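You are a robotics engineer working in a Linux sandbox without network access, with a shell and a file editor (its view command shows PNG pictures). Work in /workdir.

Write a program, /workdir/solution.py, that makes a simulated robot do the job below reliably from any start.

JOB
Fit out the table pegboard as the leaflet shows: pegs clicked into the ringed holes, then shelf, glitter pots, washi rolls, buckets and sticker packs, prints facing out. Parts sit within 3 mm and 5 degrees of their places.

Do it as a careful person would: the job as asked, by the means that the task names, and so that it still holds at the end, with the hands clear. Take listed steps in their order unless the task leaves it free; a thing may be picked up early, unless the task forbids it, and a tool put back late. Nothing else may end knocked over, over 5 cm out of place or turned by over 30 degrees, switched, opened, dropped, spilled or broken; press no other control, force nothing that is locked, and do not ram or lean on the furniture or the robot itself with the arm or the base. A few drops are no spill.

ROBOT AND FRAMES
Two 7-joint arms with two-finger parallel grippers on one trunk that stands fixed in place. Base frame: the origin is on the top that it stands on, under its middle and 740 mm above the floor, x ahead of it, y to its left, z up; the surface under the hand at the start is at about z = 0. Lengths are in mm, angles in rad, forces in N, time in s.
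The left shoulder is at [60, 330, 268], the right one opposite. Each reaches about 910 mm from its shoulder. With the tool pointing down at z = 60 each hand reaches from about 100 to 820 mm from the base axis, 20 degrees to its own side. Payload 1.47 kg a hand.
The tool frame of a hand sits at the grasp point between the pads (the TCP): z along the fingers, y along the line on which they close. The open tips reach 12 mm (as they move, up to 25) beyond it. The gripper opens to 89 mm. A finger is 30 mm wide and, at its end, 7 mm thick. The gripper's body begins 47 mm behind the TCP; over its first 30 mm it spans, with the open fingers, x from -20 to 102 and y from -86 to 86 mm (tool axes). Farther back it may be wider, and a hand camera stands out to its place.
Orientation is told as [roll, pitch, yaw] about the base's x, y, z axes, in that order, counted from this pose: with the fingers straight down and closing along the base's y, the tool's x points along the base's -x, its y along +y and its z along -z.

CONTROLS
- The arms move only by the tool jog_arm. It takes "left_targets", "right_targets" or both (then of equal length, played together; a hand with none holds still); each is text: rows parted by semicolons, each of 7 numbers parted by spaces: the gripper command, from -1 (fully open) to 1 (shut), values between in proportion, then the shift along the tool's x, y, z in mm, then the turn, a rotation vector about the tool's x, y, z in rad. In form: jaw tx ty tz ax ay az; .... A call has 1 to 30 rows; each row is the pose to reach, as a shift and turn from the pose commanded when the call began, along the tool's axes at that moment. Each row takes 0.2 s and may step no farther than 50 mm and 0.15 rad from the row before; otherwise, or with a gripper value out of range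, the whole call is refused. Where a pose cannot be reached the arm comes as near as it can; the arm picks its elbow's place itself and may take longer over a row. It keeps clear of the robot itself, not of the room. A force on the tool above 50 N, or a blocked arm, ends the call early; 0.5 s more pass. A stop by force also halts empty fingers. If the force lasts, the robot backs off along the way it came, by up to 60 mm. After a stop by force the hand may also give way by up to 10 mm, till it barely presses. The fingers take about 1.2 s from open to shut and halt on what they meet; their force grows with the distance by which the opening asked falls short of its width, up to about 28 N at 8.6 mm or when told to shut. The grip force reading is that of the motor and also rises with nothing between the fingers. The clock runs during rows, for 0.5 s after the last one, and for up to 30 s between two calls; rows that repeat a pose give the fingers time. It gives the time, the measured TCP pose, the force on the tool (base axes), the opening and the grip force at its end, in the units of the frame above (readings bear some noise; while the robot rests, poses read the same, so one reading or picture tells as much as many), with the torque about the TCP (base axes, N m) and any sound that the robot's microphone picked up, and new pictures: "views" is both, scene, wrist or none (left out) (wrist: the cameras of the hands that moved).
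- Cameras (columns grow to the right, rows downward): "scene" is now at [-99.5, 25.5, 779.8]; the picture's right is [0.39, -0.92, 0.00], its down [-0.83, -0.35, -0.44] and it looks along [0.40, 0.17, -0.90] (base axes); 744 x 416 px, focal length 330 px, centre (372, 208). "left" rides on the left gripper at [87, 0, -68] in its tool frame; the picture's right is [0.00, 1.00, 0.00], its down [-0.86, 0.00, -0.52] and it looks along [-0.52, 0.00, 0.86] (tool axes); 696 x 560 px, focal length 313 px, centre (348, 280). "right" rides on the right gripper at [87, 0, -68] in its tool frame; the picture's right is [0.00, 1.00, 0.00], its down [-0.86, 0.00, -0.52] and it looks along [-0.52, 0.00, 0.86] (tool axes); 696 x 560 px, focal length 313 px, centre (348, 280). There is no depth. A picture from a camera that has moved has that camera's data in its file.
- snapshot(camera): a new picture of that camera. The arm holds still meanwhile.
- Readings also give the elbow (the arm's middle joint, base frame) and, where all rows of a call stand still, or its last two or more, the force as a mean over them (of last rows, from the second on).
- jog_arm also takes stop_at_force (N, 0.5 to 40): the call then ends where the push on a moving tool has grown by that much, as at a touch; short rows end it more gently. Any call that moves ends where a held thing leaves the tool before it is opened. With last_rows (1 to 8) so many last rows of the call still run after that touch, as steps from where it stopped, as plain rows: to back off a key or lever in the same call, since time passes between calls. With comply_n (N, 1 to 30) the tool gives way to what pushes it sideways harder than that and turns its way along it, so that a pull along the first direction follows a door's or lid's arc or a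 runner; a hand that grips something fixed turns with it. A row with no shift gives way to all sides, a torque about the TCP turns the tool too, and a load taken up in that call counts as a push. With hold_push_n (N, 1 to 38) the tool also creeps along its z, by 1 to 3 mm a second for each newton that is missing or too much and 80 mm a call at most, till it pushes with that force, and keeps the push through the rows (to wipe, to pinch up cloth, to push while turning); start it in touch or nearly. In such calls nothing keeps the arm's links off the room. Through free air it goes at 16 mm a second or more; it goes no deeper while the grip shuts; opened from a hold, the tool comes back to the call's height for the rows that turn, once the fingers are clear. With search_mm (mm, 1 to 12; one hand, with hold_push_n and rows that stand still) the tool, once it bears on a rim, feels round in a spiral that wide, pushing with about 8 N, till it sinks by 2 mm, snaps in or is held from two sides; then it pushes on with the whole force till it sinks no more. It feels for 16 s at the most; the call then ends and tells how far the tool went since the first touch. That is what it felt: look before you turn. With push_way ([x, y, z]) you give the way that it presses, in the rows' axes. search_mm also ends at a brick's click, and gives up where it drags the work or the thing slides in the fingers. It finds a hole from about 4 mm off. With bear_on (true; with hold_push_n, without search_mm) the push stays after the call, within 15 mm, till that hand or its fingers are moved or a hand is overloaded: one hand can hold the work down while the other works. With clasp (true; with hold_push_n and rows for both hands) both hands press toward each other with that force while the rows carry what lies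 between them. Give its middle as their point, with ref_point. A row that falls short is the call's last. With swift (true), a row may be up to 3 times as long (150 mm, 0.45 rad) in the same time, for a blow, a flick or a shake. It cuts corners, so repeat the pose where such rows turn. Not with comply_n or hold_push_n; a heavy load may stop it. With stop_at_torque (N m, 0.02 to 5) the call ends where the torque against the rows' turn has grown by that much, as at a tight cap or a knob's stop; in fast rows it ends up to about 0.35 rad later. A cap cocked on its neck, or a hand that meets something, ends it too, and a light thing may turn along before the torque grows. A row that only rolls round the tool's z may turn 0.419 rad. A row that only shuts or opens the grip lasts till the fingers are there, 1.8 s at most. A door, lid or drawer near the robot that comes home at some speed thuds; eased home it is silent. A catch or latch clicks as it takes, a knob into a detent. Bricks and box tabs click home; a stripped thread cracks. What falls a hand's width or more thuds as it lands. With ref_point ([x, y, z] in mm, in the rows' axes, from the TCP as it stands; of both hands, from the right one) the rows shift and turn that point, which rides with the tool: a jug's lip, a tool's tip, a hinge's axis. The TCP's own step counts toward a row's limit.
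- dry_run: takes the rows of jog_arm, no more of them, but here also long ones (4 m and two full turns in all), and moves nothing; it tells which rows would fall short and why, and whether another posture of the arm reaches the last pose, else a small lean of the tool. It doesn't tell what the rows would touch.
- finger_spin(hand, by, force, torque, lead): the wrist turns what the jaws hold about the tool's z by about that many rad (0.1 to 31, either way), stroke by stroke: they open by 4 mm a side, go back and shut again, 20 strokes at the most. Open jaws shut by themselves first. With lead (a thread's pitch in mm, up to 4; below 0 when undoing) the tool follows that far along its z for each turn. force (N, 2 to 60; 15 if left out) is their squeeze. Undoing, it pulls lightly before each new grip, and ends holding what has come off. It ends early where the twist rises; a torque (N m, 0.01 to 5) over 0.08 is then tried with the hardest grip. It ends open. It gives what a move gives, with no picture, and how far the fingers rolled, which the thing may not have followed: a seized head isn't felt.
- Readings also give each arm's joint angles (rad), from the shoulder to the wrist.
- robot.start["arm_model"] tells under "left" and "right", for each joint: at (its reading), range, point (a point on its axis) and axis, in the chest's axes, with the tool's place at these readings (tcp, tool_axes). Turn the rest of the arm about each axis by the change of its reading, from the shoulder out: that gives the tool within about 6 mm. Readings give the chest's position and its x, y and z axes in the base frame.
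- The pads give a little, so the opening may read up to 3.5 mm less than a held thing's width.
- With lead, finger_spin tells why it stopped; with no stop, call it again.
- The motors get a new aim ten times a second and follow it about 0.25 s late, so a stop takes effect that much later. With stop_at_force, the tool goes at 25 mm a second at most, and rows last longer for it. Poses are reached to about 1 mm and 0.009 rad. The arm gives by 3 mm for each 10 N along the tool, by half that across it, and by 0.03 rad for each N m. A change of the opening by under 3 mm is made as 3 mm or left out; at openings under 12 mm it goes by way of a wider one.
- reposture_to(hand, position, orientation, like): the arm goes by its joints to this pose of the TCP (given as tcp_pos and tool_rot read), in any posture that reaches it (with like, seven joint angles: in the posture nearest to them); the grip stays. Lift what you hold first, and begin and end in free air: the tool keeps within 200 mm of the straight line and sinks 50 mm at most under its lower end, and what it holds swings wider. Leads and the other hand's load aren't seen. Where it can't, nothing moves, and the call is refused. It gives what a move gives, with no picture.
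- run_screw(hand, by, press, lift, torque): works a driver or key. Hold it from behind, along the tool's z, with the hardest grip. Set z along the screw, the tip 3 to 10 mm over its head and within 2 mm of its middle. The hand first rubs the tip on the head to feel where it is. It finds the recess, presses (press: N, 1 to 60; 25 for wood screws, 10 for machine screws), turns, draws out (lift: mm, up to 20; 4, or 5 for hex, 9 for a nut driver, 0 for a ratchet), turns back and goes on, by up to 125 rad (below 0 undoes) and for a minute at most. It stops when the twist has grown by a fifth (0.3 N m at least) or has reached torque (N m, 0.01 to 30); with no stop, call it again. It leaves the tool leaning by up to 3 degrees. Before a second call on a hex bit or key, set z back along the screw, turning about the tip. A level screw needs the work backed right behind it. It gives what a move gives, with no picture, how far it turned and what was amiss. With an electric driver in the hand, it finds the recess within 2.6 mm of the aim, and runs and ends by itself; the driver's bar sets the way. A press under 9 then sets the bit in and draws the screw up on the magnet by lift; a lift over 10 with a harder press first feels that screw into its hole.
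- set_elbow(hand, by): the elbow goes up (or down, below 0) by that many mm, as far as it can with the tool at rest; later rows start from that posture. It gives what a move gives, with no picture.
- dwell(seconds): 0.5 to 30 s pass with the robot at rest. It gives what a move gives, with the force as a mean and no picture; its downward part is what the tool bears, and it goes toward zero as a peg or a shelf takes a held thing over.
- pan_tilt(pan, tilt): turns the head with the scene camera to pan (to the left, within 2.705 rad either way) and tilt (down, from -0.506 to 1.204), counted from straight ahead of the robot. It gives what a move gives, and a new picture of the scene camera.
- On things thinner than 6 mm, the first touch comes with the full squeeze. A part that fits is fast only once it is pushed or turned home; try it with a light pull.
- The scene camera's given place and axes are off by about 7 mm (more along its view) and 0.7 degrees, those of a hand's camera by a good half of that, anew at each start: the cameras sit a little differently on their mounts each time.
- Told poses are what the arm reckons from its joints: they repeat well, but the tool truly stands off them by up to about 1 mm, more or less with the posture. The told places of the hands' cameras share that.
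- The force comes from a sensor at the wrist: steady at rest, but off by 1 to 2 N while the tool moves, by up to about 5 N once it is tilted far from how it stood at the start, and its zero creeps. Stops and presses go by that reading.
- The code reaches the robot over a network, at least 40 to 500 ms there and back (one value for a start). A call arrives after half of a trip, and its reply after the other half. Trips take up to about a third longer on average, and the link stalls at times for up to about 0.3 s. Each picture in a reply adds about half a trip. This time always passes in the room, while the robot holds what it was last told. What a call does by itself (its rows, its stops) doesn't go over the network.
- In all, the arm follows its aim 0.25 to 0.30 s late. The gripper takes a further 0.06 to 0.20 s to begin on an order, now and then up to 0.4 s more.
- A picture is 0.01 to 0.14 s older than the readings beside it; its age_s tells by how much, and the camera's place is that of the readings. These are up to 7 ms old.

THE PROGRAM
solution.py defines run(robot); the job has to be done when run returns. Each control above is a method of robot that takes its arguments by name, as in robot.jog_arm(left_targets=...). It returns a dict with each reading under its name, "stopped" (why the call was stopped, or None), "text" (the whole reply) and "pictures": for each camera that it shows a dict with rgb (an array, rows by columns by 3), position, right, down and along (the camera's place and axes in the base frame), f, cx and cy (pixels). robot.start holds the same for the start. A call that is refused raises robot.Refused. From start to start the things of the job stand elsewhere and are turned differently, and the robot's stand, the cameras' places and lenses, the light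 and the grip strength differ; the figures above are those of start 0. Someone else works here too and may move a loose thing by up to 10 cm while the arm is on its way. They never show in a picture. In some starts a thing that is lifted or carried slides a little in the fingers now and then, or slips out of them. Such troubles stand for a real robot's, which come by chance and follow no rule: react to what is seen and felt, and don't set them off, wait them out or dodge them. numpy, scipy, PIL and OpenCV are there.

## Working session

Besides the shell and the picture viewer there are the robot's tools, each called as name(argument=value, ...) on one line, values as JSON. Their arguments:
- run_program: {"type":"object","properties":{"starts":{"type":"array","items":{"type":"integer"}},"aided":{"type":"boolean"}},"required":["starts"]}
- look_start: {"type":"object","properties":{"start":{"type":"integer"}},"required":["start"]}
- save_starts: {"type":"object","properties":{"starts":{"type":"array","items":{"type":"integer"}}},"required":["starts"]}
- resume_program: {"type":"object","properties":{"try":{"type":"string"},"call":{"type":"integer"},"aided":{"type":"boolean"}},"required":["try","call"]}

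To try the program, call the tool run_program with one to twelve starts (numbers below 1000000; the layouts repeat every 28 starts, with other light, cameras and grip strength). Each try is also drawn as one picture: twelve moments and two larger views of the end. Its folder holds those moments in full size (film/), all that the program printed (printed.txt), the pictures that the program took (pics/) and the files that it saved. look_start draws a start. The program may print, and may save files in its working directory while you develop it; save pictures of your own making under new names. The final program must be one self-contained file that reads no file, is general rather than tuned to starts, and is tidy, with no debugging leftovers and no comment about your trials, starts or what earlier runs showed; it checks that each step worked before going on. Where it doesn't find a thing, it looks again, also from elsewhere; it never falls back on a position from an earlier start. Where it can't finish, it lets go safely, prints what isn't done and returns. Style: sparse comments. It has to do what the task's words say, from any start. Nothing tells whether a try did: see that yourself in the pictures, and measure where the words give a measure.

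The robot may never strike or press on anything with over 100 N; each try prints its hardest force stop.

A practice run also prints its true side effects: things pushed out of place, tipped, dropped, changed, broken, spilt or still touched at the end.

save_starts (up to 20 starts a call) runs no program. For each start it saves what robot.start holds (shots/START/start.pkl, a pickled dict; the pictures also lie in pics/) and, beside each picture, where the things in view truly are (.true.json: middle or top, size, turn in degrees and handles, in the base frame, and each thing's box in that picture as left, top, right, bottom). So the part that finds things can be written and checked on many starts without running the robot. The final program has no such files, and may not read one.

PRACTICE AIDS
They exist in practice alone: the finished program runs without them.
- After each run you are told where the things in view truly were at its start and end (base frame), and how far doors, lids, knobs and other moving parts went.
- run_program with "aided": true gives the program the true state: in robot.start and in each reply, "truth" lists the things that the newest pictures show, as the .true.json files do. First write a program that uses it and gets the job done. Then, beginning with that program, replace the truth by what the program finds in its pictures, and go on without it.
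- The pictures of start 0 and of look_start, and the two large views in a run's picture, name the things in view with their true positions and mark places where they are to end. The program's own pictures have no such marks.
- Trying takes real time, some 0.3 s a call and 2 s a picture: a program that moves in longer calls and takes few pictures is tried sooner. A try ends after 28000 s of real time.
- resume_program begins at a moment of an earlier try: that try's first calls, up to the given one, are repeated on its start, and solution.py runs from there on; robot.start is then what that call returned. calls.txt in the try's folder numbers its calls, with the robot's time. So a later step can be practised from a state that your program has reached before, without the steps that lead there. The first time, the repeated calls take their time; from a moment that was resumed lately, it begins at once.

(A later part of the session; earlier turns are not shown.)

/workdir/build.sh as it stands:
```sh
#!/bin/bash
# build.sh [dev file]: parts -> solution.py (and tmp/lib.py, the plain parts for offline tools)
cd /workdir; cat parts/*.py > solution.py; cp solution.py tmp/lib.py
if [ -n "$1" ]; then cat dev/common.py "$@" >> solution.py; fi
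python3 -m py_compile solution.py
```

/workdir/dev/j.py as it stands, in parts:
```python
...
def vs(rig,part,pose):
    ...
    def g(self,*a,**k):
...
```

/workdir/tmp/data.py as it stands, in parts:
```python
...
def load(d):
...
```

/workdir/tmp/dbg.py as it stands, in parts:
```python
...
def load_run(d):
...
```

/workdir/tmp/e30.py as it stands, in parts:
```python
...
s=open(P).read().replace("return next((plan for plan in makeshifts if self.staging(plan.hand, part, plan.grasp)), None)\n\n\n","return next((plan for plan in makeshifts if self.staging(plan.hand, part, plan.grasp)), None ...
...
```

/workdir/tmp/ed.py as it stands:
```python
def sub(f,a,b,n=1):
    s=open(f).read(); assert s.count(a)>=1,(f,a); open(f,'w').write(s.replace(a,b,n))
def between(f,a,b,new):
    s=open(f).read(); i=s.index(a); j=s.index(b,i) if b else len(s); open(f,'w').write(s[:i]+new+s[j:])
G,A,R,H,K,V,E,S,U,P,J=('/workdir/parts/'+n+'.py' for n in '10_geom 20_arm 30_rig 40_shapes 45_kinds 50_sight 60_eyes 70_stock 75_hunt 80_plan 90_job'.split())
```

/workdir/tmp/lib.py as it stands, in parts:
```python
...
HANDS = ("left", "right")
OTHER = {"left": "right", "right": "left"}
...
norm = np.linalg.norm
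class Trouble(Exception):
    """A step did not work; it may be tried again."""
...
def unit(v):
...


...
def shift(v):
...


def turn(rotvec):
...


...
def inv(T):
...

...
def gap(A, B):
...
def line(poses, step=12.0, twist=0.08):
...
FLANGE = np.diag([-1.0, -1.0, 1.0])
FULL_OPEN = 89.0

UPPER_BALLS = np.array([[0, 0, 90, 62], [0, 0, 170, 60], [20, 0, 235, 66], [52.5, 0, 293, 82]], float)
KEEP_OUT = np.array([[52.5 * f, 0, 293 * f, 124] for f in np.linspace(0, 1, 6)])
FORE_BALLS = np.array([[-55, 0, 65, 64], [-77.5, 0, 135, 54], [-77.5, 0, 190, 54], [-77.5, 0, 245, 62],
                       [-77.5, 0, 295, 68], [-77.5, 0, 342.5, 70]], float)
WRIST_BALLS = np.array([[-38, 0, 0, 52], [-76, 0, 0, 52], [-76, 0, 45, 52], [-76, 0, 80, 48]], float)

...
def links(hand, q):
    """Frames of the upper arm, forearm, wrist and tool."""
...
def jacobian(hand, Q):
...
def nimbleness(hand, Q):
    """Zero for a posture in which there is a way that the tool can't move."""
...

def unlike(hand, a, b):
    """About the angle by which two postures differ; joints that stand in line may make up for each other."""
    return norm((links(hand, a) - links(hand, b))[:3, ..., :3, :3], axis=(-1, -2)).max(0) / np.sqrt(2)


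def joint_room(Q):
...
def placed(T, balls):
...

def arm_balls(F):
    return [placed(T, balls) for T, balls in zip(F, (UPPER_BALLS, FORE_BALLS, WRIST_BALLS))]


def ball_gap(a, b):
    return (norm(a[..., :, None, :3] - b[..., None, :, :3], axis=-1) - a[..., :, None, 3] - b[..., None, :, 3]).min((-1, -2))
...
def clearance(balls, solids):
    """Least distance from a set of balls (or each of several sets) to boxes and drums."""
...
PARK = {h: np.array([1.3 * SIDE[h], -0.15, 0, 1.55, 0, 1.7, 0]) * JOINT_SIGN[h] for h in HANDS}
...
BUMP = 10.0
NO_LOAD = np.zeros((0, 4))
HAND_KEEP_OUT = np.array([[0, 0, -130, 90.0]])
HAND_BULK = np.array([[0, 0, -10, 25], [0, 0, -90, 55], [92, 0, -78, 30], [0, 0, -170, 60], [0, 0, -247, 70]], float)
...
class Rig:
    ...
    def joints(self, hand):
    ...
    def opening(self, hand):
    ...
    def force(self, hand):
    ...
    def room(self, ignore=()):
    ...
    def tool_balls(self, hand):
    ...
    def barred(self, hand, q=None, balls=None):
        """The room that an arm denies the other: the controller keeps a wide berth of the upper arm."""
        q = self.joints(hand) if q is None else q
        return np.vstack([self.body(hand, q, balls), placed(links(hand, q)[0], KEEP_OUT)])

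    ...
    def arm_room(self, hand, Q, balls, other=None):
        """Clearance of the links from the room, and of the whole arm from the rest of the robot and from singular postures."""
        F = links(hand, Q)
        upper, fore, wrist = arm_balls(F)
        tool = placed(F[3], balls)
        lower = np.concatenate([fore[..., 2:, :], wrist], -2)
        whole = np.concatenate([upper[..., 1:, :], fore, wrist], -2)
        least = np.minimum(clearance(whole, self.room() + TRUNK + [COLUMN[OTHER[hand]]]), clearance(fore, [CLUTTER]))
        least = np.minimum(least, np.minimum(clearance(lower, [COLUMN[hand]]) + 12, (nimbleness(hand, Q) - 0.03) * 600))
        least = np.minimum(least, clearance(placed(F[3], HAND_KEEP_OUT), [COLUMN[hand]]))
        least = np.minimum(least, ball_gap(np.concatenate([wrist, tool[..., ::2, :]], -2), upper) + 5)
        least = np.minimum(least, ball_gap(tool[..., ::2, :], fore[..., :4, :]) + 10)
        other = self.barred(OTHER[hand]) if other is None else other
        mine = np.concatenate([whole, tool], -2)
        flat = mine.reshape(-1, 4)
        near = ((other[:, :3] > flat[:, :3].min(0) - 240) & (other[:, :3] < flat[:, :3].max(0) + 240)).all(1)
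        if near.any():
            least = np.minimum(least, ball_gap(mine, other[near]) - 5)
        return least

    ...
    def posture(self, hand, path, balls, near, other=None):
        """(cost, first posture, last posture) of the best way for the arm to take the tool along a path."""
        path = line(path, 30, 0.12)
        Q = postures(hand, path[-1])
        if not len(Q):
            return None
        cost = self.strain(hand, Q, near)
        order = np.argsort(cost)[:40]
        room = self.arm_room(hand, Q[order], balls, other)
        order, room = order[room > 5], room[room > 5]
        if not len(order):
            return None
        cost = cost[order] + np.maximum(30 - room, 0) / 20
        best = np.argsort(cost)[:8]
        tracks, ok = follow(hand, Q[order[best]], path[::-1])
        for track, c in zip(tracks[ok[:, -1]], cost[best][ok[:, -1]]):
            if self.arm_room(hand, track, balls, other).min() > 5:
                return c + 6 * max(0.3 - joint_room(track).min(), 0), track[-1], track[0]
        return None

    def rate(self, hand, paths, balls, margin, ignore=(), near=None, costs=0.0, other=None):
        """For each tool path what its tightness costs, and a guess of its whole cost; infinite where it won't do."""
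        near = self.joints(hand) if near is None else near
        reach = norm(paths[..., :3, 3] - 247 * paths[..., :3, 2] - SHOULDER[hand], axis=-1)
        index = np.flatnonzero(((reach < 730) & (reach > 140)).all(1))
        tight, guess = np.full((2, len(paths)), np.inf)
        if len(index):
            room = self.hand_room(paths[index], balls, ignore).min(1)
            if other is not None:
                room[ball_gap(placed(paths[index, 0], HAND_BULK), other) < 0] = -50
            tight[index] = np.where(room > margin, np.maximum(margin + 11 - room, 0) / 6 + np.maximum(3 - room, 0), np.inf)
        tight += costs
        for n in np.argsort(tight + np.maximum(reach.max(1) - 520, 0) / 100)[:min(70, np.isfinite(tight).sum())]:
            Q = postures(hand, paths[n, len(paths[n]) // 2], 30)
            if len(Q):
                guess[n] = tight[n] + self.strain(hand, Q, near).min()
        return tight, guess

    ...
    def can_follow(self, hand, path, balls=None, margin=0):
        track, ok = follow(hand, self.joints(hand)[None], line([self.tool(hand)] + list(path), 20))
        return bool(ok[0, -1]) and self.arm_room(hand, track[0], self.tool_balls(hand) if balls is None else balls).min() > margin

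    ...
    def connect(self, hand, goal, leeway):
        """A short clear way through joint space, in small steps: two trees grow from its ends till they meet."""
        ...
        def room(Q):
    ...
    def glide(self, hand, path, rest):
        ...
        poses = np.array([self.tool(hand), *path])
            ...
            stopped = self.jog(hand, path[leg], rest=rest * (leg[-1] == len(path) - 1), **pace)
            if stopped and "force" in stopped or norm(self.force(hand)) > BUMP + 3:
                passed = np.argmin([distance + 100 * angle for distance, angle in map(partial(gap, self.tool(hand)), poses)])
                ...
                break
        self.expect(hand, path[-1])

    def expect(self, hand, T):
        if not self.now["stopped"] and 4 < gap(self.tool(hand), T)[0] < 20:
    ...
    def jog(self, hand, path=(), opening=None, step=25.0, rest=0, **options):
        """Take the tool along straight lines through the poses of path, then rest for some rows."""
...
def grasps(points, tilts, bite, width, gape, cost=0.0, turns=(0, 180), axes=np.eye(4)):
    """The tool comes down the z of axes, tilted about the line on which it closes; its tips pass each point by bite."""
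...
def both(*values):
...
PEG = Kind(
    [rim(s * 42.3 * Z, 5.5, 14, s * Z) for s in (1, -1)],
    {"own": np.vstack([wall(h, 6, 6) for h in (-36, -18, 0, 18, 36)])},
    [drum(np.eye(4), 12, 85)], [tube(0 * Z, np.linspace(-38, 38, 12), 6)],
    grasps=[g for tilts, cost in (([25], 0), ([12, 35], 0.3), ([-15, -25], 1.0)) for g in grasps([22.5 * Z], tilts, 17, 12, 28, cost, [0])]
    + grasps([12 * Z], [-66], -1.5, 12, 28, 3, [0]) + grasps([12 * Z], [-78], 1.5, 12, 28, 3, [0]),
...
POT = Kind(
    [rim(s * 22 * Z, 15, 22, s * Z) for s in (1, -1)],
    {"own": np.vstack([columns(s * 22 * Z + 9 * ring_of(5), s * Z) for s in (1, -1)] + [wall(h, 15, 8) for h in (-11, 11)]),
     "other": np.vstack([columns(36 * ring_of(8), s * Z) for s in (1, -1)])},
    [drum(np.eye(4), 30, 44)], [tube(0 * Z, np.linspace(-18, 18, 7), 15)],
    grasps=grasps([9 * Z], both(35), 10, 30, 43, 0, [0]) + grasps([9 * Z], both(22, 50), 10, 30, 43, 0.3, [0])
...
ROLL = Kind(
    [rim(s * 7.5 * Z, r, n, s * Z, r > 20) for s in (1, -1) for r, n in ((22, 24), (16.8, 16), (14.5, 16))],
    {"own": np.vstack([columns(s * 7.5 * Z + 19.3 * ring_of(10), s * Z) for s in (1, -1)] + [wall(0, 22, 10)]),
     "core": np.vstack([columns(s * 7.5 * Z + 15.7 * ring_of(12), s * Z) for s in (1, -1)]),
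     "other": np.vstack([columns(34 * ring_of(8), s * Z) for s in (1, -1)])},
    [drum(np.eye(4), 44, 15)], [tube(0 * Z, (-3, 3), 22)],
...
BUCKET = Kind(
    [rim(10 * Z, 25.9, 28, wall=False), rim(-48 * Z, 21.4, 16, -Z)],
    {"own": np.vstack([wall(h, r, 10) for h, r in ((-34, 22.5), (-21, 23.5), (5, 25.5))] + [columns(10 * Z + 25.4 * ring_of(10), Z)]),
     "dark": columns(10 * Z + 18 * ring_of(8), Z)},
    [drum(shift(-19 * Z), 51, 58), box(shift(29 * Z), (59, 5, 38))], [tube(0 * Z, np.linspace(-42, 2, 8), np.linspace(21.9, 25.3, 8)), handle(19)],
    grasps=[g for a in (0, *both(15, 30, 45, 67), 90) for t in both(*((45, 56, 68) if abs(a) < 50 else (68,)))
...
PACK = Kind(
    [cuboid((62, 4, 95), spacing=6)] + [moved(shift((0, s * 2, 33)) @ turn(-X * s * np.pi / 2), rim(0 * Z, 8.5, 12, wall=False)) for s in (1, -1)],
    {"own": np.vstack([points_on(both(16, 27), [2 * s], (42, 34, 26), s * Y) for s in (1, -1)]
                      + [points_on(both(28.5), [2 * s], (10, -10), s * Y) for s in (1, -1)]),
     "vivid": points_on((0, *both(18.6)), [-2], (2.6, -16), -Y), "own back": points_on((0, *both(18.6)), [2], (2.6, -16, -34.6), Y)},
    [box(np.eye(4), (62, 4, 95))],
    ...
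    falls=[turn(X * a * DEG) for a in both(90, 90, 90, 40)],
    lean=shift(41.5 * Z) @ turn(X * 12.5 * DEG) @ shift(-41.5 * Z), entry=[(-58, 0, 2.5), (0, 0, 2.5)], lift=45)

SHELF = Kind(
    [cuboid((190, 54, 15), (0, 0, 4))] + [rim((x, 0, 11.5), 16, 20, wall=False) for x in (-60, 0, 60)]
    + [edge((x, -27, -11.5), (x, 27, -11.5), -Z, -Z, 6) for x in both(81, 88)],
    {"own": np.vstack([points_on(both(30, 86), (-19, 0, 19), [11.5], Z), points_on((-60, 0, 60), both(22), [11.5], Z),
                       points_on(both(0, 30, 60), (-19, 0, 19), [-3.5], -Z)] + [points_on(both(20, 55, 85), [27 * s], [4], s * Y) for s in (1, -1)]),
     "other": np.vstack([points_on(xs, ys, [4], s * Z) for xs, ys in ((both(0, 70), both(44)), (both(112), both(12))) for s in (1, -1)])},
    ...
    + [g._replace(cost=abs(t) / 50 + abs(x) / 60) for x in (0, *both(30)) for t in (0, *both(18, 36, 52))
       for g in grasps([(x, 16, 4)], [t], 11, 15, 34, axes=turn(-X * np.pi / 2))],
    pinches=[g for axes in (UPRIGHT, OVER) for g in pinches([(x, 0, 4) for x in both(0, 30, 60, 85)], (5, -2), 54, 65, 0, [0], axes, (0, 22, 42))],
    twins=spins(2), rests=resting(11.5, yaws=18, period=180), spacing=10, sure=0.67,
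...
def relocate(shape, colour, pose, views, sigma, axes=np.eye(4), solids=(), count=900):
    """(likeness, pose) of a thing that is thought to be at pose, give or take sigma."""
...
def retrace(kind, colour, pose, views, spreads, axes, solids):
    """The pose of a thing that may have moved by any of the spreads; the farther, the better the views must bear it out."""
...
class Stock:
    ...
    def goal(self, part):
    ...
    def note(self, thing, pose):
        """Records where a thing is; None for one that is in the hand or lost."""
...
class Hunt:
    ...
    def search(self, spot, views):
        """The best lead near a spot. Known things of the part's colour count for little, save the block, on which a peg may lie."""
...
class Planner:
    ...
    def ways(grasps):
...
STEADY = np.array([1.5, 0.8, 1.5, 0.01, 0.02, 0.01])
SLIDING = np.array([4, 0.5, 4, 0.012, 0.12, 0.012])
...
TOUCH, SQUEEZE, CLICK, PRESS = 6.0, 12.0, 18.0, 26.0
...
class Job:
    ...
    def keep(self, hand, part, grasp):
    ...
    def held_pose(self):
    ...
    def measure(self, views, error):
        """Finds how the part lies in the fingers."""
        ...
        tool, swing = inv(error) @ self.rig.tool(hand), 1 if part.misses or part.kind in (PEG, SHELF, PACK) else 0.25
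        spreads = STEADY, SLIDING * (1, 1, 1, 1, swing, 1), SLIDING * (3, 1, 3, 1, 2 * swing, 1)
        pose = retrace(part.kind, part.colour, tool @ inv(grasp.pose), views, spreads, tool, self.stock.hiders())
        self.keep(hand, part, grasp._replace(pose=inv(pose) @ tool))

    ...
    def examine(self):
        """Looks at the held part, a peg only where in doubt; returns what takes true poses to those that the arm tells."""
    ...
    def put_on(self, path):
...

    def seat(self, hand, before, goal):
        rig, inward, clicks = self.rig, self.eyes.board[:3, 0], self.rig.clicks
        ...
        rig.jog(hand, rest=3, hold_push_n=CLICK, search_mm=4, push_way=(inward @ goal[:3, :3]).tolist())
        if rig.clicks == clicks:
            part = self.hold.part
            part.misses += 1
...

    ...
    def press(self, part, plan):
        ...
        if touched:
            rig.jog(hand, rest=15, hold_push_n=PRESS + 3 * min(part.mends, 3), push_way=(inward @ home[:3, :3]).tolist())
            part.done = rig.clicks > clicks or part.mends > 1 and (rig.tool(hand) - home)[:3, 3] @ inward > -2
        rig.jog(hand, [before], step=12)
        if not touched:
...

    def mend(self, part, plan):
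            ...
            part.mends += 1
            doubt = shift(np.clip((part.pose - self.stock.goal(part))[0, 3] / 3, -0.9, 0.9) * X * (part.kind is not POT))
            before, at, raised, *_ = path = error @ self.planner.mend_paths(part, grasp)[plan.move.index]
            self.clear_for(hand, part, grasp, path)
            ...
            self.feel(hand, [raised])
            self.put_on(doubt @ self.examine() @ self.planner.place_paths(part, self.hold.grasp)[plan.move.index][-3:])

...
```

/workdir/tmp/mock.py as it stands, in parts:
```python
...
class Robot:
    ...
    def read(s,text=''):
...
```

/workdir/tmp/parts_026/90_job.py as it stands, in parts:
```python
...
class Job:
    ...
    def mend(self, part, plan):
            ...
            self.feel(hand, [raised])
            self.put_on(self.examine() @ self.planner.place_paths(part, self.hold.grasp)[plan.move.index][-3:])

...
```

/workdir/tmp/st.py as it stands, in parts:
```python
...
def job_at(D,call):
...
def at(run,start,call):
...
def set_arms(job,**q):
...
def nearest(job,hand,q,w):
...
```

```bash
cd /workdir; cat > tmp/a6.py <<'E'
from st import *
import re,glob,sys,pickle
KEY={'shelf':'shelf','black roll':'black dotted','pink roll':'pink dotted','teal roll':'teal dotted','teal bucket':'teal mini','red bucket':'red mini','star pack':'star sticker','dot pack':'dot sticker'}
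GX={'shelf':543,'roll':542.5,'bucket':530.7,'pack':545.3}
out=[]
for d in sorted(glob.glob(f'runs/{sys.argv[1]}_start*')):
    D=pickle.load(open(d+'/shots.pkl','rb')); S=D['shots']; face=575 if D['board'][0,3]>550 else 525
    calls={}
    for l in open(d+'/log.txt'):
        m=re.search(r' ([lr]):(\[.*?\]) F(\[.*?\]) w([\d.-]+) q(\[.*?\])',l) if l[0]=='#' else None
        if m: calls[int(l.split()[0][1:])]=(m[1],np.array(eval(m[2])),np.array(eval(m[3])),float(m[4]),np.array(eval(m[5])),l)
    marks=[(i,m) for i,s in enumerate(S) for m in s.get('marks',[]) if m['views'][0]==i and m['name'] in KEY and m['what'] in('measure','check')]
    for (i,a),(j,b) in zip(marks,marks[1:]):
        if a['what']=='measure' and b['what']=='check' and a['name']==b['name']:
            h=S[i]['camera']; t=lambda n:np.array([x for x in S[n]['truth'] if KEY[a['name']] in x['name']][0]['centre'])
            w=S[i]['now'][h+'_opening']; cs=[c for c in calls if S[i]['call']<c<S[j]['call'] and calls[c][0]==h[0]]
            rel=[c for c in cs if calls[c][3]>w+5]
            if not rel: continue
            last=max(c for c in cs if c<rel[0]); p0=np.array(S[i]['now'][h+'_tcp_pos'])
            rigid=t(i)+calls[last][1]-p0; gx=GX[a['name'].split()[-1]]-575+face
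            z=links(h,calls[last][4])[3][:3,2]
            out.append((a['name'].split()[-1],f"{d[-3:]} {a['name'][:8]:8} {h[0]} toolz {z.round(2)} est-true {(a['pose'][0,3]-t(i)[0]):.1f} rigid-goal {rigid[0]-gx:.1f} final-rigid {(t(j)-rigid).round(1)} final {t(j)[0]-gx:.1f} F{calls[last][2]} {'STOP' if 'stopped' in calls[last][5] else ''}"))
for k,l in sorted(out,key=lambda o:o[0]):
    if k in sys.argv[2:]: print(l)
E
OMP_NUM_THREADS=1 timeout 400 python tmp/a6.py 028 roll pack shelf
```

```text
169 star pac r toolz [ 0.21  0.01 -0.98] est-true -0.2 rigid-goal 9.7 final-rigid [-8.   1.8 -1.4] final 1.7 F[-1.   1.2  1.5] 
169 star pac r toolz [ 0.22 -0.01 -0.98] est-true -0.0 rigid-goal 11.3 final-rigid [-9.6 -2.7 -3.1] final 1.7 F[-1.3 -0.2  1.7] 
169 dot pack r toolz [ 0.22 -0.2  -0.96] est-true 0.8 rigid-goal 8.3 final-rigid [-7.6 -1.  -2. ] final 0.7 F[-1.7  0.3  1.5] 
171 star pac r toolz [ 0.21 -0.01 -0.98] est-true -0.1 rigid-goal 9.5 final-rigid [-8.8 -1.  -1.7] final 0.7 F[ 0.3  0.1 -0.3] 
171 dot pack r toolz [ 0.23 -0.21 -0.95] est-true 0.2 rigid-goal 8.6 final-rigid [-7.9  0.3 -0.4] final 0.7 F[1.5 0.2 1. ] 
174 star pac r toolz [ 0.21  0.19 -0.96] est-true 0.1 rigid-goal 9.4 final-rigid [-8.7 -0.1 -2. ] final 0.7 F[-0.4  0.   0.1] 
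174 dot pack r toolz [ 0.2   0.38 -0.91] est-true 0.0 rigid-goal 9.2 final-rigid [-8.5 -0.2 -2.1] final 0.7 F[-0.6 -0.2  0.8] 
182 star pac r toolz [ 0.21  0.01 -0.98] est-true -0.8 rigid-goal 9.4 final-rigid [-7.7  1.1 -1.6] final 1.7 F[-1.1  0.3  0.6] 
182 dot pack r toolz [ 0.21 -0.21 -0.95] est-true -0.8 rigid-goal 9.5 final-rigid [-8.8 -0.7 -1.9] final 0.7 F[-1.3 -0.9  0.8] 
185 star pac l toolz [ 0.22 -0.   -0.98] est-true -0.3 rigid-goal 7.9 final-rigid [-8.2  1.2 -2.1] final -0.3 F[-0.5 -0.2  0.2] 
185 dot pack l toolz [ 0.21 -0.23 -0.95] est-true -0.5 rigid-goal 9.1 final-rigid [-8.4  0.8 -0.8] final 0.7 F[-0.5  0.1  0.5] 
188 star pac r toolz [ 0.21  0.19 -0.96] est-true 0.5 rigid-goal 9.4 final-rigid [-7.7 -0.8 -1. ] final 1.7 F[-0.1 -0.1  0.2] 
188 dot pack r toolz [ 0.22  0.01 -0.98] est-true 1.0 rigid-goal 8.7 final-rigid [-9.  -0.6 -1.4] final -0.3 F[0.1 0.1 0.2] 
190 star pac l toolz [ 0.22 -0.01 -0.98] est-true 1.0 rigid-goal 9.2 final-rigid [-8.5 -0.  -1.8] final 0.7 F[-0.7 -0.1  1.3] 
190 dot pack l toolz [ 0.21 -0.21 -0.95] est-true 0.8 rigid-goal 9.4 final-rigid [-8.7  0.8 -0.5] final 0.7 F[-0.2 -0.5  0.2] 
193 star pac r toolz [ 0.21  0.2  -0.96] est-true -0.3 rigid-goal 10.6 final-rigid [-7.9 -0.3 -2.3] final 2.7 F[-0.7  1.1  0.3] 
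193 star pac r toolz [ 0.22 -0.03 -0.98] est-true 0.6 rigid-goal 9.5 final-rigid [-8.8 -1.8 -3.3] final 0.7 F[-1.   0.4 -0.8] 
193 dot pack r toolz [ 0.21  0.37 -0.91] est-true -0.0 rigid-goal 9.6 final-rigid [-7.9 -0.4 -2.2] final 1.7 F[-0.8  0.7 -0.2] 
193 dot pack r toolz [ 0.21 -0.03 -0.98] est-true 1.0 rigid-goal 9.3 final-rigid [-8.6 -1.6 -3. ] final 0.7 F[-1.3  0.3 -0.5] 
195 star pac r toolz [ 0.2  -0.01 -0.98] est-true -0.5 rigid-goal 10.7 final-rigid [-9.  -0.3 -2. ] final 1.7 F[-0.5  0.1  1.7] 
195 star pac r toolz [ 0.21 -0.03 -0.98] est-true 1.5 rigid-goal 10.3 final-rigid [-8.6 -1.5 -3. ] final 1.7 F[-0.4 -0.5  0.9] 
195 star pac r toolz [ 0.22 -0.03 -0.98] est-true 0.9 rigid-goal 9.9 final-rigid [-9.2 -1.  -2.9] final 0.7 F[-0.5  0.   1.6] 
195 dot pack r toolz [ 0.2   0.29 -0.94] est-true -0.4 rigid-goal 11.2 final-rigid [-8.5  5.8  1.5] final 2.7 F[-1.1  0.2  2.1] 
195 dot pack r toolz [ 0.21  0.03 -0.98] est-true 1.1 rigid-goal 9.0 final-rigid [-8.3  0.6 -1.3] final 0.7 F[-0.4 -0.1  1.7] 
169 black ro r toolz [ 0.98  0.2  -0.05] est-true -0.1 rigid-goal 0.4 final-rigid [-0.9  1.6 -1. ] final -0.5 F[-1.7  3.9  2. ] 
169 pink rol l toolz [ 0.91  0.41 -0.01] est-true -0.3 rigid-goal 1.1 final-rigid [ 1.4 -2.1 -1.3] final 2.5 F[-5.1  0.7 -4.2] 
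169 pink rol l toolz [ 0.91  0.41 -0.  ] est-true 0.1 rigid-goal 1.6 final-rigid [ 0.9 -0.6 -1.7] final 2.5 F[-5.1  0.6 -4.3] 
169 teal rol l toolz [ 0.92  0.37 -0.1 ] est-true 0.5 rigid-goal -0.9 final-rigid [-0.6 -0.7 -1.1] final -1.5 F[-5.3  0.4 -4.1] 
171 black ro l toolz [ 0.92  0.39 -0.1 ] est-true -0.1 rigid-goal 0.7 final-rigid [ 0.8  1.2 -1.9] final 1.5 F[-1.1 -2.3  1.5] 
171 pink rol r toolz [ 0.92  0.28 -0.29] est-true 0.8 rigid-goal -0.4 final-rigid [-0.1  1.7  0.5] final -0.5 F[ 0.6 -0.1 -0.9] 
171 teal rol l toolz [ 0.91  0.41 -0.01] est-true 1.2 rigid-goal 0.3 final-rigid [ 1.2  0.6 -0.4] final 1.5 F[-1.  -2.7  1.1] 
174 black ro l toolz [ 0.91  0.29 -0.3 ] est-true 0.9 rigid-goal -0.5 final-rigid [ 1.   1.3 -2.2] final 0.5 F[0.5 0.8 0.2] 
174 pink rol l toolz [ 0.98  0.18 -0.11] est-true 0.4 rigid-goal 0.6 final-rigid [-0.1  0.5 -0.5] final 0.5 F[ 1.1  1.2 -0.2] 
174 teal rol l toolz [ 0.91  0.2  -0.36] est-true 0.4 rigid-goal -0.3 final-rigid [-0.2  0.9 -0.9] final -0.5 F[ 0.8  1.1 -0.1] 
182 black ro l toolz [ 0.91  0.4  -0.12] est-true -0.2 rigid-goal -0.8 final-rigid [ 0.3 -1.3 -0.6] final -0.5 F[ 2.1 -0.1 -4.3] 
182 pink rol l toolz [0.91 0.42 0.  ] est-true -0.6 rigid-goal 0.6 final-rigid [ 1.9 -1.1 -0.8] final 2.5 F[ 2.5 -0.6 -4.5] 
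182 pink rol l toolz [0.91 0.42 0.  ] est-true -0.7 rigid-goal 1.6 final-rigid [ 0.9 -0.7 -1.1] final 2.5 F[ 2.5 -0.6 -4.2] 
182 teal rol r toolz [ 0.98  0.1  -0.17] est-true -0.8 rigid-goal 1.1 final-rigid [-0.6  0.2 -0.7] final 0.5 F[-0.3 -0.4 -0.7] 
185 black ro l toolz [ 0.91 -0.28 -0.3 ] est-true -0.0 rigid-goal -1.2 final-rigid [-0.3  0.9 -1. ] final -1.5 F[-1.  -0.3  0.8] 
185 pink rol l toolz [ 0.92 -0.38 -0.1 ] est-true -1.2 rigid-goal -1.3 final-rigid [-0.2  0.4 -1.7] final -1.5 F[-1.1 -0.6  0.5] 
185 teal rol r toolz [0.92 0.4  0.  ] est-true -0.5 rigid-goal -0.7 final-rigid [ 2.2 -0.  -0.9] final 1.5 F[ 0.3  0.9 -0.4] 
188 black ro r toolz [ 0.98 -0.11 -0.19] est-true 1.1 rigid-goal -0.2 final-rigid [0.7 1.1 0. ] final 0.5 F[-0.1  0.2 -0.2] 
188 pink rol r toolz [ 0.97 -0.16 -0.15] est-true 0.1 rigid-goal 1.7 final-rigid [-0.2 -0.4 -0.7] final 1.5 F[-0.2  0.2 -0.3] 
188 teal rol r toolz [ 0.98 -0.17 -0.1 ] est-true 1.1 rigid-goal -0.5 final-rigid [ 0.  -0.6 -0.2] final -0.5 F[ 0.1  0.5 -0.2] 
190 black ro l toolz [ 0.92 -0.2  -0.34] est-true 1.5 rigid-goal -0.7 final-rigid [ 0.2 -1.3  0.6] final -0.5 F[ 0.  -0.9 -0.2] 
190 pink rol l toolz [ 0.92 -0.37 -0.1 ] est-true 1.7 rigid-goal -0.8 final-rigid [ 1.3 -0.3  0. ] final 0.5 F[ 0.  -0.5 -0.1] 
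190 teal rol l toolz [ 0.91 -0.36 -0.22] est-true 1.0 rigid-goal 0.7 final-rigid [-0.2  1.1  0.4] final 0.5 F[ 0.  -0.7 -0.2] 
193 black ro r toolz [ 0.92  0.38 -0.11] est-true 0.1 rigid-goal 0.3 final-rigid [ 0.2  1.2 -0.3] final 0.5 F[-0.8  0.9 -0.4] 
193 pink rol r toolz [ 0.91  0.36 -0.2 ] est-true 0.9 rigid-goal -0.6 final-rigid [ 1.1  0.1 -0.2] final 0.5 F[-0.9  0.6 -0.6] 
193 teal rol l toolz [0.91 0.42 0.  ] est-true 0.4 rigid-goal 0.4 final-rigid [ 0.1  0.7 -1.2] final 0.5 F[ 1.6 -0.5 -0.9] 
195 black ro r toolz [ 0.91  0.35 -0.2 ] est-true 2.6 rigid-goal -1.6 final-rigid [ 1.1 -0.4 -1. ] final -0.5 F[-1.2 -3.   2.8] 
195 pink rol l toolz [ 0.98  0.2  -0.06] est-true 1.3 rigid-goal -0.6 final-rigid [ 0.1 -0.6 -1. ] final -0.5 F[ 0.   0.2 -0.3] 
195 teal rol r toolz [ 0.91  0.28 -0.29] est-true 2.1 rigid-goal -1.9 final-rigid [ 0.4 -1.4 -0.4] final -1.5 F[-0.7 -2.2  2.7] 
169 shelf    r toolz [0.79 0.61 0.01] est-true 2.1 rigid-goal -1.7 final-rigid [ -93.3 -100.6 -237.7] final -95.0 F[-2.8  4.2  1.4] 
169 shelf    r toolz [0.95 0.31 0.01] est-true 0.7 rigid-goal -0.7 final-rigid [0.7 0.1 0.1] final 0.0 F[-1.4  3.6  1.4] 
171 shelf    r toolz [0.95 0.31 0.  ] est-true 0.3 rigid-goal 0.0 final-rigid [ 0.  -0.6 -0.8] final 0.0 F[ 0.2 -0.1 -1.5] 
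174 shelf    r toolz [ 0.95 -0.3   0.  ] est-true 0.1 rigid-goal 0.3 final-rigid [-0.3  0.4 -1. ] final 0.0 F[-0.2 -0.1 -0.4] 
182 shelf    r toolz [ 0.95  0.31 -0.  ] est-true 0.2 rigid-goal -0.7 final-rigid [ 0.7 -0.2 -0.9] final 0.0 F[-0.3 -0.9 -0.7] 
185 shelf    l toolz [ 0.8  -0.59  0.  ] est-true -0.2 rigid-goal 0.0 final-rigid [ 0.   0.4 -0.3] final 0.0 F[-1.4 -0.4  0.1] 
188 shelf    l toolz [ 1.   -0.    0.01] est-true 0.2 rigid-goal 1.0 final-rigid [ 0.  -0.3 -1.1] final 1.0 F[-0.3 -0.3 -1.4] 
190 shelf    l toolz [ 0.81 -0.59  0.  ] est-true 0.5 rigid-goal -0.2 final-rigid [ 0.2 -0.6 -0. ] final 0.0 F[ 0.5 -0.9  0. ] 
193 shelf    r toolz [0.95 0.31 0.01] est-true -0.1 rigid-goal 0.7 final-rigid [-0.7 -0.2 -0.7] final 0.0 F[-0.8  0.9 -1. ] 
195 shelf    r toolz [ 1.  0. -0.] est-true 1.3 rigid-goal 0.3 final-rigid [ 0.7 -0.3 -1.8] final 1.0 F[-1.  -4.1  1.9] 
```

```bash
cd /workdir; for s in 193 190 171 174 195; do echo == $s; grep '>>>' runs/028_start$s/log.txt | grep -B2 -A2 'no clear way\|no place to look' | cut -c5- | sed -E 's/\[ +/[/g; s/ +/ /g' | cut -c1-130; done | head -75
```

```text
== 193
pick teal bucket t1397 #607 left cost 7.5 g25
 connect right leeway 1000 ok False cpu 5
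 !trouble no clear way for the arm route
 connect left leeway 1000 ok False cpu 6
 !trouble no clear way for the arm route
pick teal bucket t1410 #608 left cost 7.5 g25
 connect right leeway 1000 ok False cpu 5
 !trouble no clear way for the arm route
 confirm v81l,82l True L0.72 moved [-1.1 -1.1 1.1] est-true [0.4 -0.3 0.5] yaw -90 tilt 0
 place t1487 #633 cost 5.3

 confirm v92r,93r True L0.68 moved [-2.6 -0. -0.1] est-true [1.6 -0.3 -0.1] yaw -90 tilt 7
 place t1623 #704 cost 1.8
 !trouble no place to look from look
 measure v94r,95l L0.80 slide [-1.5 -0.7 -0.6 0.1 -0.7 -0.4] arm [1.1 0.5 -0.2] w 4.1 est-true [-0.3 0.8 0.5] yaw -90 tilt 12
 check star pack v96r,97l True L0.80 done False off [3.3 -0.8 -0.7 0.7 -0.6 -0.8] est-true [0.9 -0.5 0.2] yaw -90 tilt 1
== 190
 !trouble no place to look from look
 find peg tray v4r,5r,9l,10l True L0.77 [257.4 619.7 -0.6 0.5 -0.1 14.8] was None no truth
 find rack tray v4r,5r,9l,10l True L0.76 [298.2 112.1 -0.2 -0.1 -0.2 0.4] was None no truth

pick star pack t1726 #718 left cost 2.5 g0
 connect right leeway 1000 ok False cpu 6
 !trouble no clear way for the arm route
 confirm v91l,92l True L0.69 moved [-0.3 0.2 -0.3] est-true [0.3 -0.3 0.5] yaw -90 tilt 7
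 place t1801 #744 cost 2.1
== 171
pick pink roll t1107 #505 right cost 5.0 g4
 connect left leeway 1000 ok False cpu 6
 !trouble no clear way for the arm route
 !trouble the right arm did not get through (None) expect
pick pink roll t1118 #507 right cost 5.0 g4
== 174
pick red bucket t1999 #896 left cost 5.9 g0
 connect right leeway 1000 ok False cpu 6
 !trouble no clear way for the arm route
 confirm v140l,141l True L0.68 moved [-1.7 5.3 -0. ] est-true [-0.1 -0.6 -0.1] yaw 13 tilt 0
 place t2059 #917 cost 2.3
== 195
 place t280 #108 cost 1.3
 slid v18r True L0.62 arm [0.1 -0. -0.1] est-true [0.3 -1.1 -0.8] yaw -90 tilt 90
 !trouble no place to look from look
 measure v19r,20l L0.73 slide [0.9 0.1 1.7 -0.1 -0.1 0.1] arm [0.1 -0. -0. ] w 12.1 est-true [2. -1.4 -1. ] yaw -90 tilt 90
 seat 1 [0.5 1.6 -0.5] [-1.4 -3.9 1.3]
```

```bash
cd /workdir; cat > tmp/a7.py <<'E'
from st import *
import re,time
def qs(run,start,call):
    q={};w={}
    for l in open(f'runs/{run}_start{start}/log.txt'):
        if l[0]=='#':
            if int(l.split()[0][1:])>call: break
            for m in re.finditer(r' ([lr]):\[.*?\] F\[.*?\] w([\d.-]+) q(\[.*?\])',l): h='left' if m[1]=='l' else 'right'; q[h]=eval(m[3]); w[h+'_opening']=float(m[2])
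    return q,w
def state(run,start,call):
    D,job=at(run,start,call); q,w=qs(run,start,call); set_arms(job,**q); job.rig.now.update(w); return D,job
if __name__=='__main__':
  for start,call in ((193,607),(190,718),(171,505),(174,896)):
    D,job=state('028',start,call); rig=job.rig
    for h in HANDS:
        q=rig.joints(h)[None]; F=links(h,q); b=rig.tool_balls(h); o=rig.barred(OTHER[h]); up,fo,wr=arm_balls(F); tool=placed(F[3],b)
        print(start,h,F[3][0,:3,3].round(),q.round(2),'room',rig.arm_room(h,q,b).round(),'tool',clearance(tool,rig.room()).round(),'other',[ball_gap(x,o).round()[0] for x in (up,fo,wr,tool)],'nim',nimbleness(h,q).round(3),nearest(job,h,q[0],60)[:2])
        res=[]
        for seed in range(4):
            rig.random=np.random.default_rng(seed); t=time.time(); w=rig.connect(h,np.r_[PARK[h][:6],np.clip(q[0,6],-2.2,2.2)],1000); res.append((None if w is None else len(w),round(time.time()-t)))
        print('   ',res)
E
OMP_NUM_THREADS=1 timeout 500 python tmp/a7.py
```

```text
193 left [407. 160.  92.] [[ 0.3   0.7   0.8   2.57 -1.79  2.04 -1.7 ]] room [31.] tool [16.] other [np.float64(160.0), np.float64(36.0), np.float64(88.0), np.float64(40.0)] nim [0.15] [(14.9, 'floors'), (45.3, 'peg 3')]
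    [(None, 8), (58, 4), (50, 6), (55, 2)]
193 right [433.  94. 181.] [[-0.26  0.42  1.22  2.48  0.43 -0.48 -2.04]] room [31.] tool [34.] other [np.float64(321.0), np.float64(44.0), np.float64(77.0), np.float64(36.0)] nim [0.09] [(32.4, 'peg 8'), (37.1, 'peg 4')]
    [(None, 6), (63, 7), (None, 7), (55, 4)]
190 left [440.  81. 235.] [[-0.17  0.49  1.31  1.87 -1.01  1.8  -0.67]] room [24.] tool [52.] other [np.float64(84.0), np.float64(29.0), np.float64(77.0), np.float64(30.0)] nim [0.11] [(52.1, 'board'), (71.9, 'red bucket')]
    [(34, 1), (34, 1), (36, 1), (38, 1)]
190 right [411. 172. 153.] [[ 1.45  0.47 -0.29  1.9  -1.21  0.86  2.13]] room [2.] tool [31.] other [np.float64(134.0), np.float64(29.0), np.float64(7.0), np.float64(30.0)] nim [0.17] [(30.0, 'red bucket'), (30.2, 'dot pack')]
    [(None, 9), (None, 7), (None, 9), (None, 8)]
171 left [456. 303. 101.] [[ 0.55  0.23  0.04  2.86 -2.15  1.45  1.77]] room [44.] tool [22.] other [np.float64(93.0), np.float64(49.0), np.float64(161.0), np.float64(98.0)] nim [0.14] [(20.6, 'peg tray'), (26.2, 'floors')]
    [(None, 8), (None, 8), (None, 9), (None, 9)]
171 right [457. 273. 303.] [[ 0.86  0.56  0.22  1.24 -0.24  0.93 -1.59]] room [43.] tool [43.] other [np.float64(237.0), np.float64(49.0), np.float64(62.0), np.float64(65.0)] nim [0.1] [(45.8, 'gold pot'), (46.9, 'pink pot')]
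    [(45, 0), (44, 0), (47, 0), (48, 0)]
174 left [ 432. -186.  332.] [[ 0.79  0.54  0.49  1.14 -0.68  1.5  -0.35]] room [22.] tool [49.] other [np.float64(155.0), np.float64(37.0), np.float64(70.0), np.float64(27.0)] nim [0.09] [(48.2, 'peg 8'), (83.7, 'peg 9')]
    [(42, 0), (38, 0), (41, 0), (41, 0)]
174 right [ 478. -110.  160.] [[-0.88 -0.52  1.55  2.45 -0.48  0.48  1.64]] room [22.] tool [17.] other [np.float64(148.0), np.float64(27.0), np.float64(70.0), np.float64(54.0)] nim [0.09] [(17.0, 'peg 8'), (22.0, 'teal bucket')]
    [(None, 9), (None, 9), (57, 7), (53, 6)]
```

```bash
cd /workdir
cat > tmp/e.py <<'E'
from ed import *
sub(A,"UPPER_BALLS = np.array([[0, 0, 90, 62]","UPPER_BALLS = np.array([[0, 0, 0, 110], [0, 0, 90, 62]")
sub(A,"WRIST_BALLS = np.array([[-38, 0, 0, 52], [-76, 0, 0, 52], [-76, 0, 45, 52], [-76, 0, 80, 48]], float)",
 "WRIST_BALLS = np.array([[0, 44, 0, 52], [0, -44, 0, 52], [-38, 0, 0, 52], [-76, 0, 0, 52], [-76, 0, 45, 52], [-76, 0, 80, 48]], float)")
sub(A,"""def arm_balls(F):
    return [placed(T, balls) for T, balls in zip(F, (UPPER_BALLS, FORE_BALLS, WRIST_BALLS))]
""","""def arm_balls(F):
    upper, fore, wrist = (placed(T, balls) for T, balls in zip(F, (UPPER_BALLS, FORE_BALLS, WRIST_BALLS)))
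    wrist[..., :2, :3] -= 20 * F[1][..., None, :3, 2]
    return [upper, fore, wrist]
""")
sub(A,"FULL_OPEN = 89.0\n","JOINT_STIFFNESS = np.array([2200, 1450, 800, 800, 1450, 1450, 800.0])\nFULL_OPEN = 89.0\n")
sub(A,"def unlike(hand, a, b):",'''def give(hand, q, force):
    """How far the arm yields to a force on the tool."""
    J = jacobian(hand, q[None])[0][0, :3]
    return 1000 * J @ (J.T @ force / JOINT_STIFFNESS)


def unlike(hand, a, b):''')
sub(R,"HAND_KEEP_OUT = np.array([[0, 0, -130, 90.0]])","HAND_KEEP_OUT, CAMERA_KEEP_OUT = np.array([[[0, 0, -130, 90.0]], [[92, 0, -78, 88.0]]])")
sub(R,"whole = np.concatenate([upper[..., 1:, :], fore, wrist], -2)","whole = np.concatenate([upper[..., 2:, :], fore, wrist], -2)")
sub(R,"            least = np.minimum(least, ball_gap(mine, other[near]) - 5)\n        return least",
 "            least = np.minimum(least, ball_gap(mine, other[near]) - 5)\n        return np.minimum(least, ball_gap(placed(F[3], CAMERA_KEEP_OUT), other[-1:]))")
sub(R,'the controller keeps a wide berth of the upper arm."""','the controller keeps a wide berth of the upper arm, which ends at the elbow."""')
sub(R,"        path = line(path, 30, 0.12)\n        Q = postures","        path = line(path, 18, 0.1)\n        Q = postures")
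between(R,"        for track, c in zip(tracks[ok[:, -1]], cost[best][ok[:, -1]]):","    def rate(",'''        ways = [(c + 6 * max(0.3 - joint_room(track).min(), 0) + 60 * max(0.07 - nimbleness(hand, track).min(), 0), track)
                for c, track in zip(cost[best][ok[:, -1]], tracks[ok[:, -1]])]
        ways.sort(key=lambda way: way[0])
        return next(((c, track[-1], track[0]) for c, track in ways if self.arm_room(hand, track, balls, other).min() > 5), None)

''')
sub(R,"line([self.tool(hand)] + list(path), 20))","line([self.tool(hand)] + list(path), 9))")
between(R,'            if stopped and "force" in stopped or norm','        self.expect(hand, path[-1])\n\n    def expect','''            if stopped or norm(self.force(hand)) > BUMP + 3 or gap(self.tool(hand), path[leg[-1]])[0] > 20:
                if len(self.load[hand]) and "left the tool" in str(stopped):
                    break
                passed = np.argmin([distance + 100 * angle for distance, angle in map(partial(gap, self.tool(hand)), poses)])
                self.jog(hand, poses[max(passed - 2, 0):max(passed, 1)][::-1], step=10)
                raise Trouble(f"the {hand} arm met something")
''')
# pegs
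sub(J,'''        if rig.clicks == clicks:
            part = self.hold.part''','''        if rig.clicks == clicks and (goal - rig.tool(hand))[:3, 3] @ inward < 10:
            self.push(hand, CLICK + 2)
        if rig.clicks == clicks:
            part = self.hold.part''')
sub(J,'''    def seat(self, hand, before, goal):''','''    def push(self, hand, force):
        """Pushes straight at the board and lets up. The arm yields aslant; a side force from that would jam a peg."""
        rig, inward, tool = self.rig, self.eyes.board[:3, 0], self.rig.tool(hand)
        way = unit(give(hand, rig.joints(hand), force * inward) + 3 * inward)
        rig.jog(hand, rest=15, hold_push_n=force * way @ inward, push_way=(way @ tool[:3, :3]).tolist())
        reached = rig.tool(hand)
        rig.jog(hand, [shift(give(hand, rig.joints(hand), rig.force(hand))) @ reached], step=3, rest=2)
        return reached

    def seat(self, hand, before, goal):''')
sub(J,'''            rig.jog(hand, rest=15, hold_push_n=PRESS + 3 * min(part.mends, 3), push_way=(inward @ home[:3, :3]).tolist())
            part.done = rig.clicks > clicks or part.mends > 1 and (rig.tool(hand) - home)[:3, 3] @ inward > -2
''','''            depth = (self.push(hand, PRESS + 3 * min(part.mends, 3)) - home)[:3, 3] @ inward
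            part.done = rig.clicks > clicks or part.mends > 1 and depth > -2
''')
sub(J,'''        spreads = STEADY, SLIDING * (1, 1, 1, 1, swing, 1), SLIDING * (3, 1, 3, 1, 2 * swing, 1)
        pose = retrace(part.kind, part.colour, tool @ inv(grasp.pose), views, spreads, tool, self.stock.hiders())''',
'''        spreads = [STEADY, SLIDING * (1, 1, 1, 1, swing, 1)] + [SLIDING * (n, 1, n, 1, 2 * swing, 1) for n in (3, 9)[:1 + (part.kind is SHELF)]]
        hiders = self.stock.hiders() + self.rig.solids["board"]
        pose = retrace(part.kind, part.colour, tool @ inv(grasp.pose), views, spreads, tool, hiders)''')
sub(J,"            doubt = shift(np.clip((part.pose - self.stock.goal(part))[0, 3] / 3, -0.9, 0.9) * X * (part.kind is not POT))\n","")
sub(J,"self.put_on(doubt @ self.examine()","self.put_on(self.examine()")
sub(K,"lean=shift(41.5 * Z) @","lean=shift((0, -0.7, 41.5)) @")
sub(K,"""       for g in grasps([(x, 16, 4)], [t], 11, 15, 34, axes=turn(-X * np.pi / 2))],""","""       for g in grasps([(x, 16, 4)], [t], 11, 15, 34, axes=turn(-X * np.pi / 2))]
    + grasps([(x, 16, 4) for x in both(30)], both(0, 12), 3, 15, 30, 3, axes=turn(-X * np.pi / 2)),""")
E
cd tmp && python e.py && cd .. && ./build.sh dev/j.py && cat > tmp/a8.py <<'E'
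from a7 import *
import sys
def remeasure(run,start,vs):
    D=load_run(f'runs/{run}_start{start}'); s=D['shots'][vs[0]]; m=[m for m in s['marks'] if m['what']=='measure'][0]
    job=job_at(D,s['call']); job.rig.now={**job.rig.now,**s['now']}
    views=[D['view'](i) for i in vs]
    for v,T in zip(views,m['poses']): v.pose=T
    hand=s['camera']; part=job.P[m['name']]; g=(job.hold.grasp if job.hold else part.kind.grasps[0])
    job.keep(hand,part,g._replace(pose=inv(m['prior'])@m['tool'],width=job.rig.opening(hand))); err=job.rig.tool(hand)@inv(m['tool'])
    if part.kind is PEG: part.misses=1
    t=time.time(); job.measure(views,err); pose=inv(err)@job.held_pose(); job.rig.truths=s['truth']
    print(start,vs,part.name,'old',vs_(job.rig,part,m['pose']),'| new',vs_(job.rig,part,pose),'moved',(pose-m['pose'])[:3,3].round(1),round(time.time()-t))
import lib; vs_=lib.vs
if __name__=='__main__':
  for st,v in ((169,(53,54)),(169,(55,56)),(169,(51,52)),(169,(76,77)),(174,(35,36)),(174,(39,40)),(174,(43,44)),(174,(49,50)),(174,(53,54)),(174,(41,42)),(174,(80,81)),(185,(34,35))): remeasure('028',st,v)
E
OMP_NUM_THREADS=1 timeout 500 python tmp/a8.py
```

```text
Traceback (most recent call last):
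  File "/workdir/tmp/a8.py", line 13, in <module>
    import lib; vs_=lib.vs
                    ^^^^^^
AttributeError: module 'lib' has no attribute 'vs'
```

```bash
cd /workdir; python - <<'E'
s=open('tmp/a8.py').read()
s=s.replace("import lib; vs_=lib.vs\n","""def vs_(rig,part,pose):
    key={PEG:'peg',POT:str(part.colour)+' glitter',ROLL:str(part.colour)+' dotted',BUCKET:str(part.colour)+' mini',PACK:part.name.split()[0]+' sticker',SHELF:'shelf'}[part.kind]
    t=min([t for t in rig.truths if key in t['name']],key=lambda t:norm(np.array(t['centre'])-pose[:3,3])); return (pose[:3,3]-t['centre']).round(1)
""")
open('tmp/a8.py','w').write(s)
E
OMP_NUM_THREADS=1 timeout 500 python tmp/a8.py
```

```text
169 (53, 54) shelf old [16.3 58.7  0.3] | new [16.3 58.7  0.3] moved [-0. -0.  0.] 1
169 (55, 56) shelf old [ 2.1 61.3  0. ] | new [ 2.2 61.8  0. ] moved [ 0.1  0.5 -0. ] 1
169 (51, 52) shelf old [0.9 0.4 0.2] | new [0.9 0.4 0.2] moved [-0. -0.  0.] 1
169 (76, 77) shelf old [0.7 1.5 0.6] | new [0.7 1.5 0.6] moved [-0. -0. -0.] 1
174 (35, 36) peg 5 old [-11.5  -0.6  -0.4] | new [-0.6  0.7 -0.1] moved [10.9  1.3  0.4] 0
174 (39, 40) peg 5 old [-10.4   0.4   0.4] | new [-0.4  0.6  0.6] moved [10.1  0.2  0.2] 0
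174 (43, 44) peg 5 old [-11.6  -0.6  -0.5] | new [ 0.2  0.2 -0.3] moved [11.8  0.8  0.2] 0
174 (49, 50) peg 5 old [-10.6  -1.1  -0.8] | new [0.9 0.5 0.1] moved [11.5  1.6  1. ] 0
174 (53, 54) peg 5 old [ 0.4 -0.7  0.3] | new [ 0.4 -0.7  0.3] moved [0. 0. 0.] 0
174 (41, 42) peg 5 old [-0.3 -0.3  0.1] | new [-0.3 -0.3  0.1] moved [-0.  0. -0.] 0
174 (80, 81) shelf old [-0.3 -1.1 -0.3] | new [-0.2 -1.2 -0.4] moved [ 0.1 -0.1 -0. ] 1
185 (34, 35) shelf old [-0.2  0.4 -0.5] | new [-0.2  0.4 -0.5] moved [ 0.  0. -0.] 1
```

```bash
cd /workdir; cat > tmp/a9.py <<'E'
from a8 import *
for start,vs in ((169,(53,54)),(169,(55,56)),(169,(76,77)),(174,(80,81)),(185,(34,35))):
    D=load_run(f'runs/028_start{start}'); s=D['shots'][vs[0]]; m=[m for m in s['marks'] if m['what']=='measure'][0]
    job=job_at(D,s['call']); job.rig.now={**job.rig.now,**s['now']}; job.rig.truths=s['truth']
    views=[D['view'](i) for i in vs]
    for v,T in zip(views,m['poses']): v.pose=T
    sh=job.P['shelf']; job.stock.note(sh,None); hid=job.stock.hiders()+job.rig.solids['board']; out=[]
    for d in (-60,-40,-20,0,20,40,60):
        l,T=relocate(SHELF,'wood',m['pose']@shift(d*X),views,(8,.5,8,.012,.15,.012),m['tool'],hid)
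        out.append(f"{l:.2f}{vs_(job.rig,sh,T)[:2].round()}")
    print(start,vs,*out)
E
OMP_NUM_THREADS=1 timeout 500 python tmp/a9.py
```

```text
169 (53, 54) 0.32[ 10. 118.] 0.34[13. 92.] 0.42[19. 67.] 0.50[18. 58.] 0.48[11. 39.] 0.69[-1.  1.] 0.76[-0.  1.]
169 (55, 56) 0.40[  4. 121.] 0.39[-0. 95.] 0.51[-0. 58.] 0.52[-0. 61.] 0.47[ 0. 52.] 0.70[-1.  1.] 0.76[0. 1.]
169 (76, 77) 0.47[ 2. 61.] 0.47[ 0. 61.] 0.64[-0.  0.] 0.64[1. 1.] 0.64[1. 0.] 0.52[  1. -22.] 0.58[  1. -59.]
174 (80, 81) 0.67[-51.  14.] 0.66[-42.  10.] 0.70[ 0. -1.] 0.71[-0. -2.] 0.62[-5.  4.] 0.61[34. -3.] 0.59[65. -7.]
185 (34, 35) 0.57[ -2. -60.] 0.55[ -2. -60.] 0.60[-1.  0.] 0.74[-0.  0.] 0.67[-2.  0.] 0.47[-0. 60.] 0.51[-0. 60.]
```

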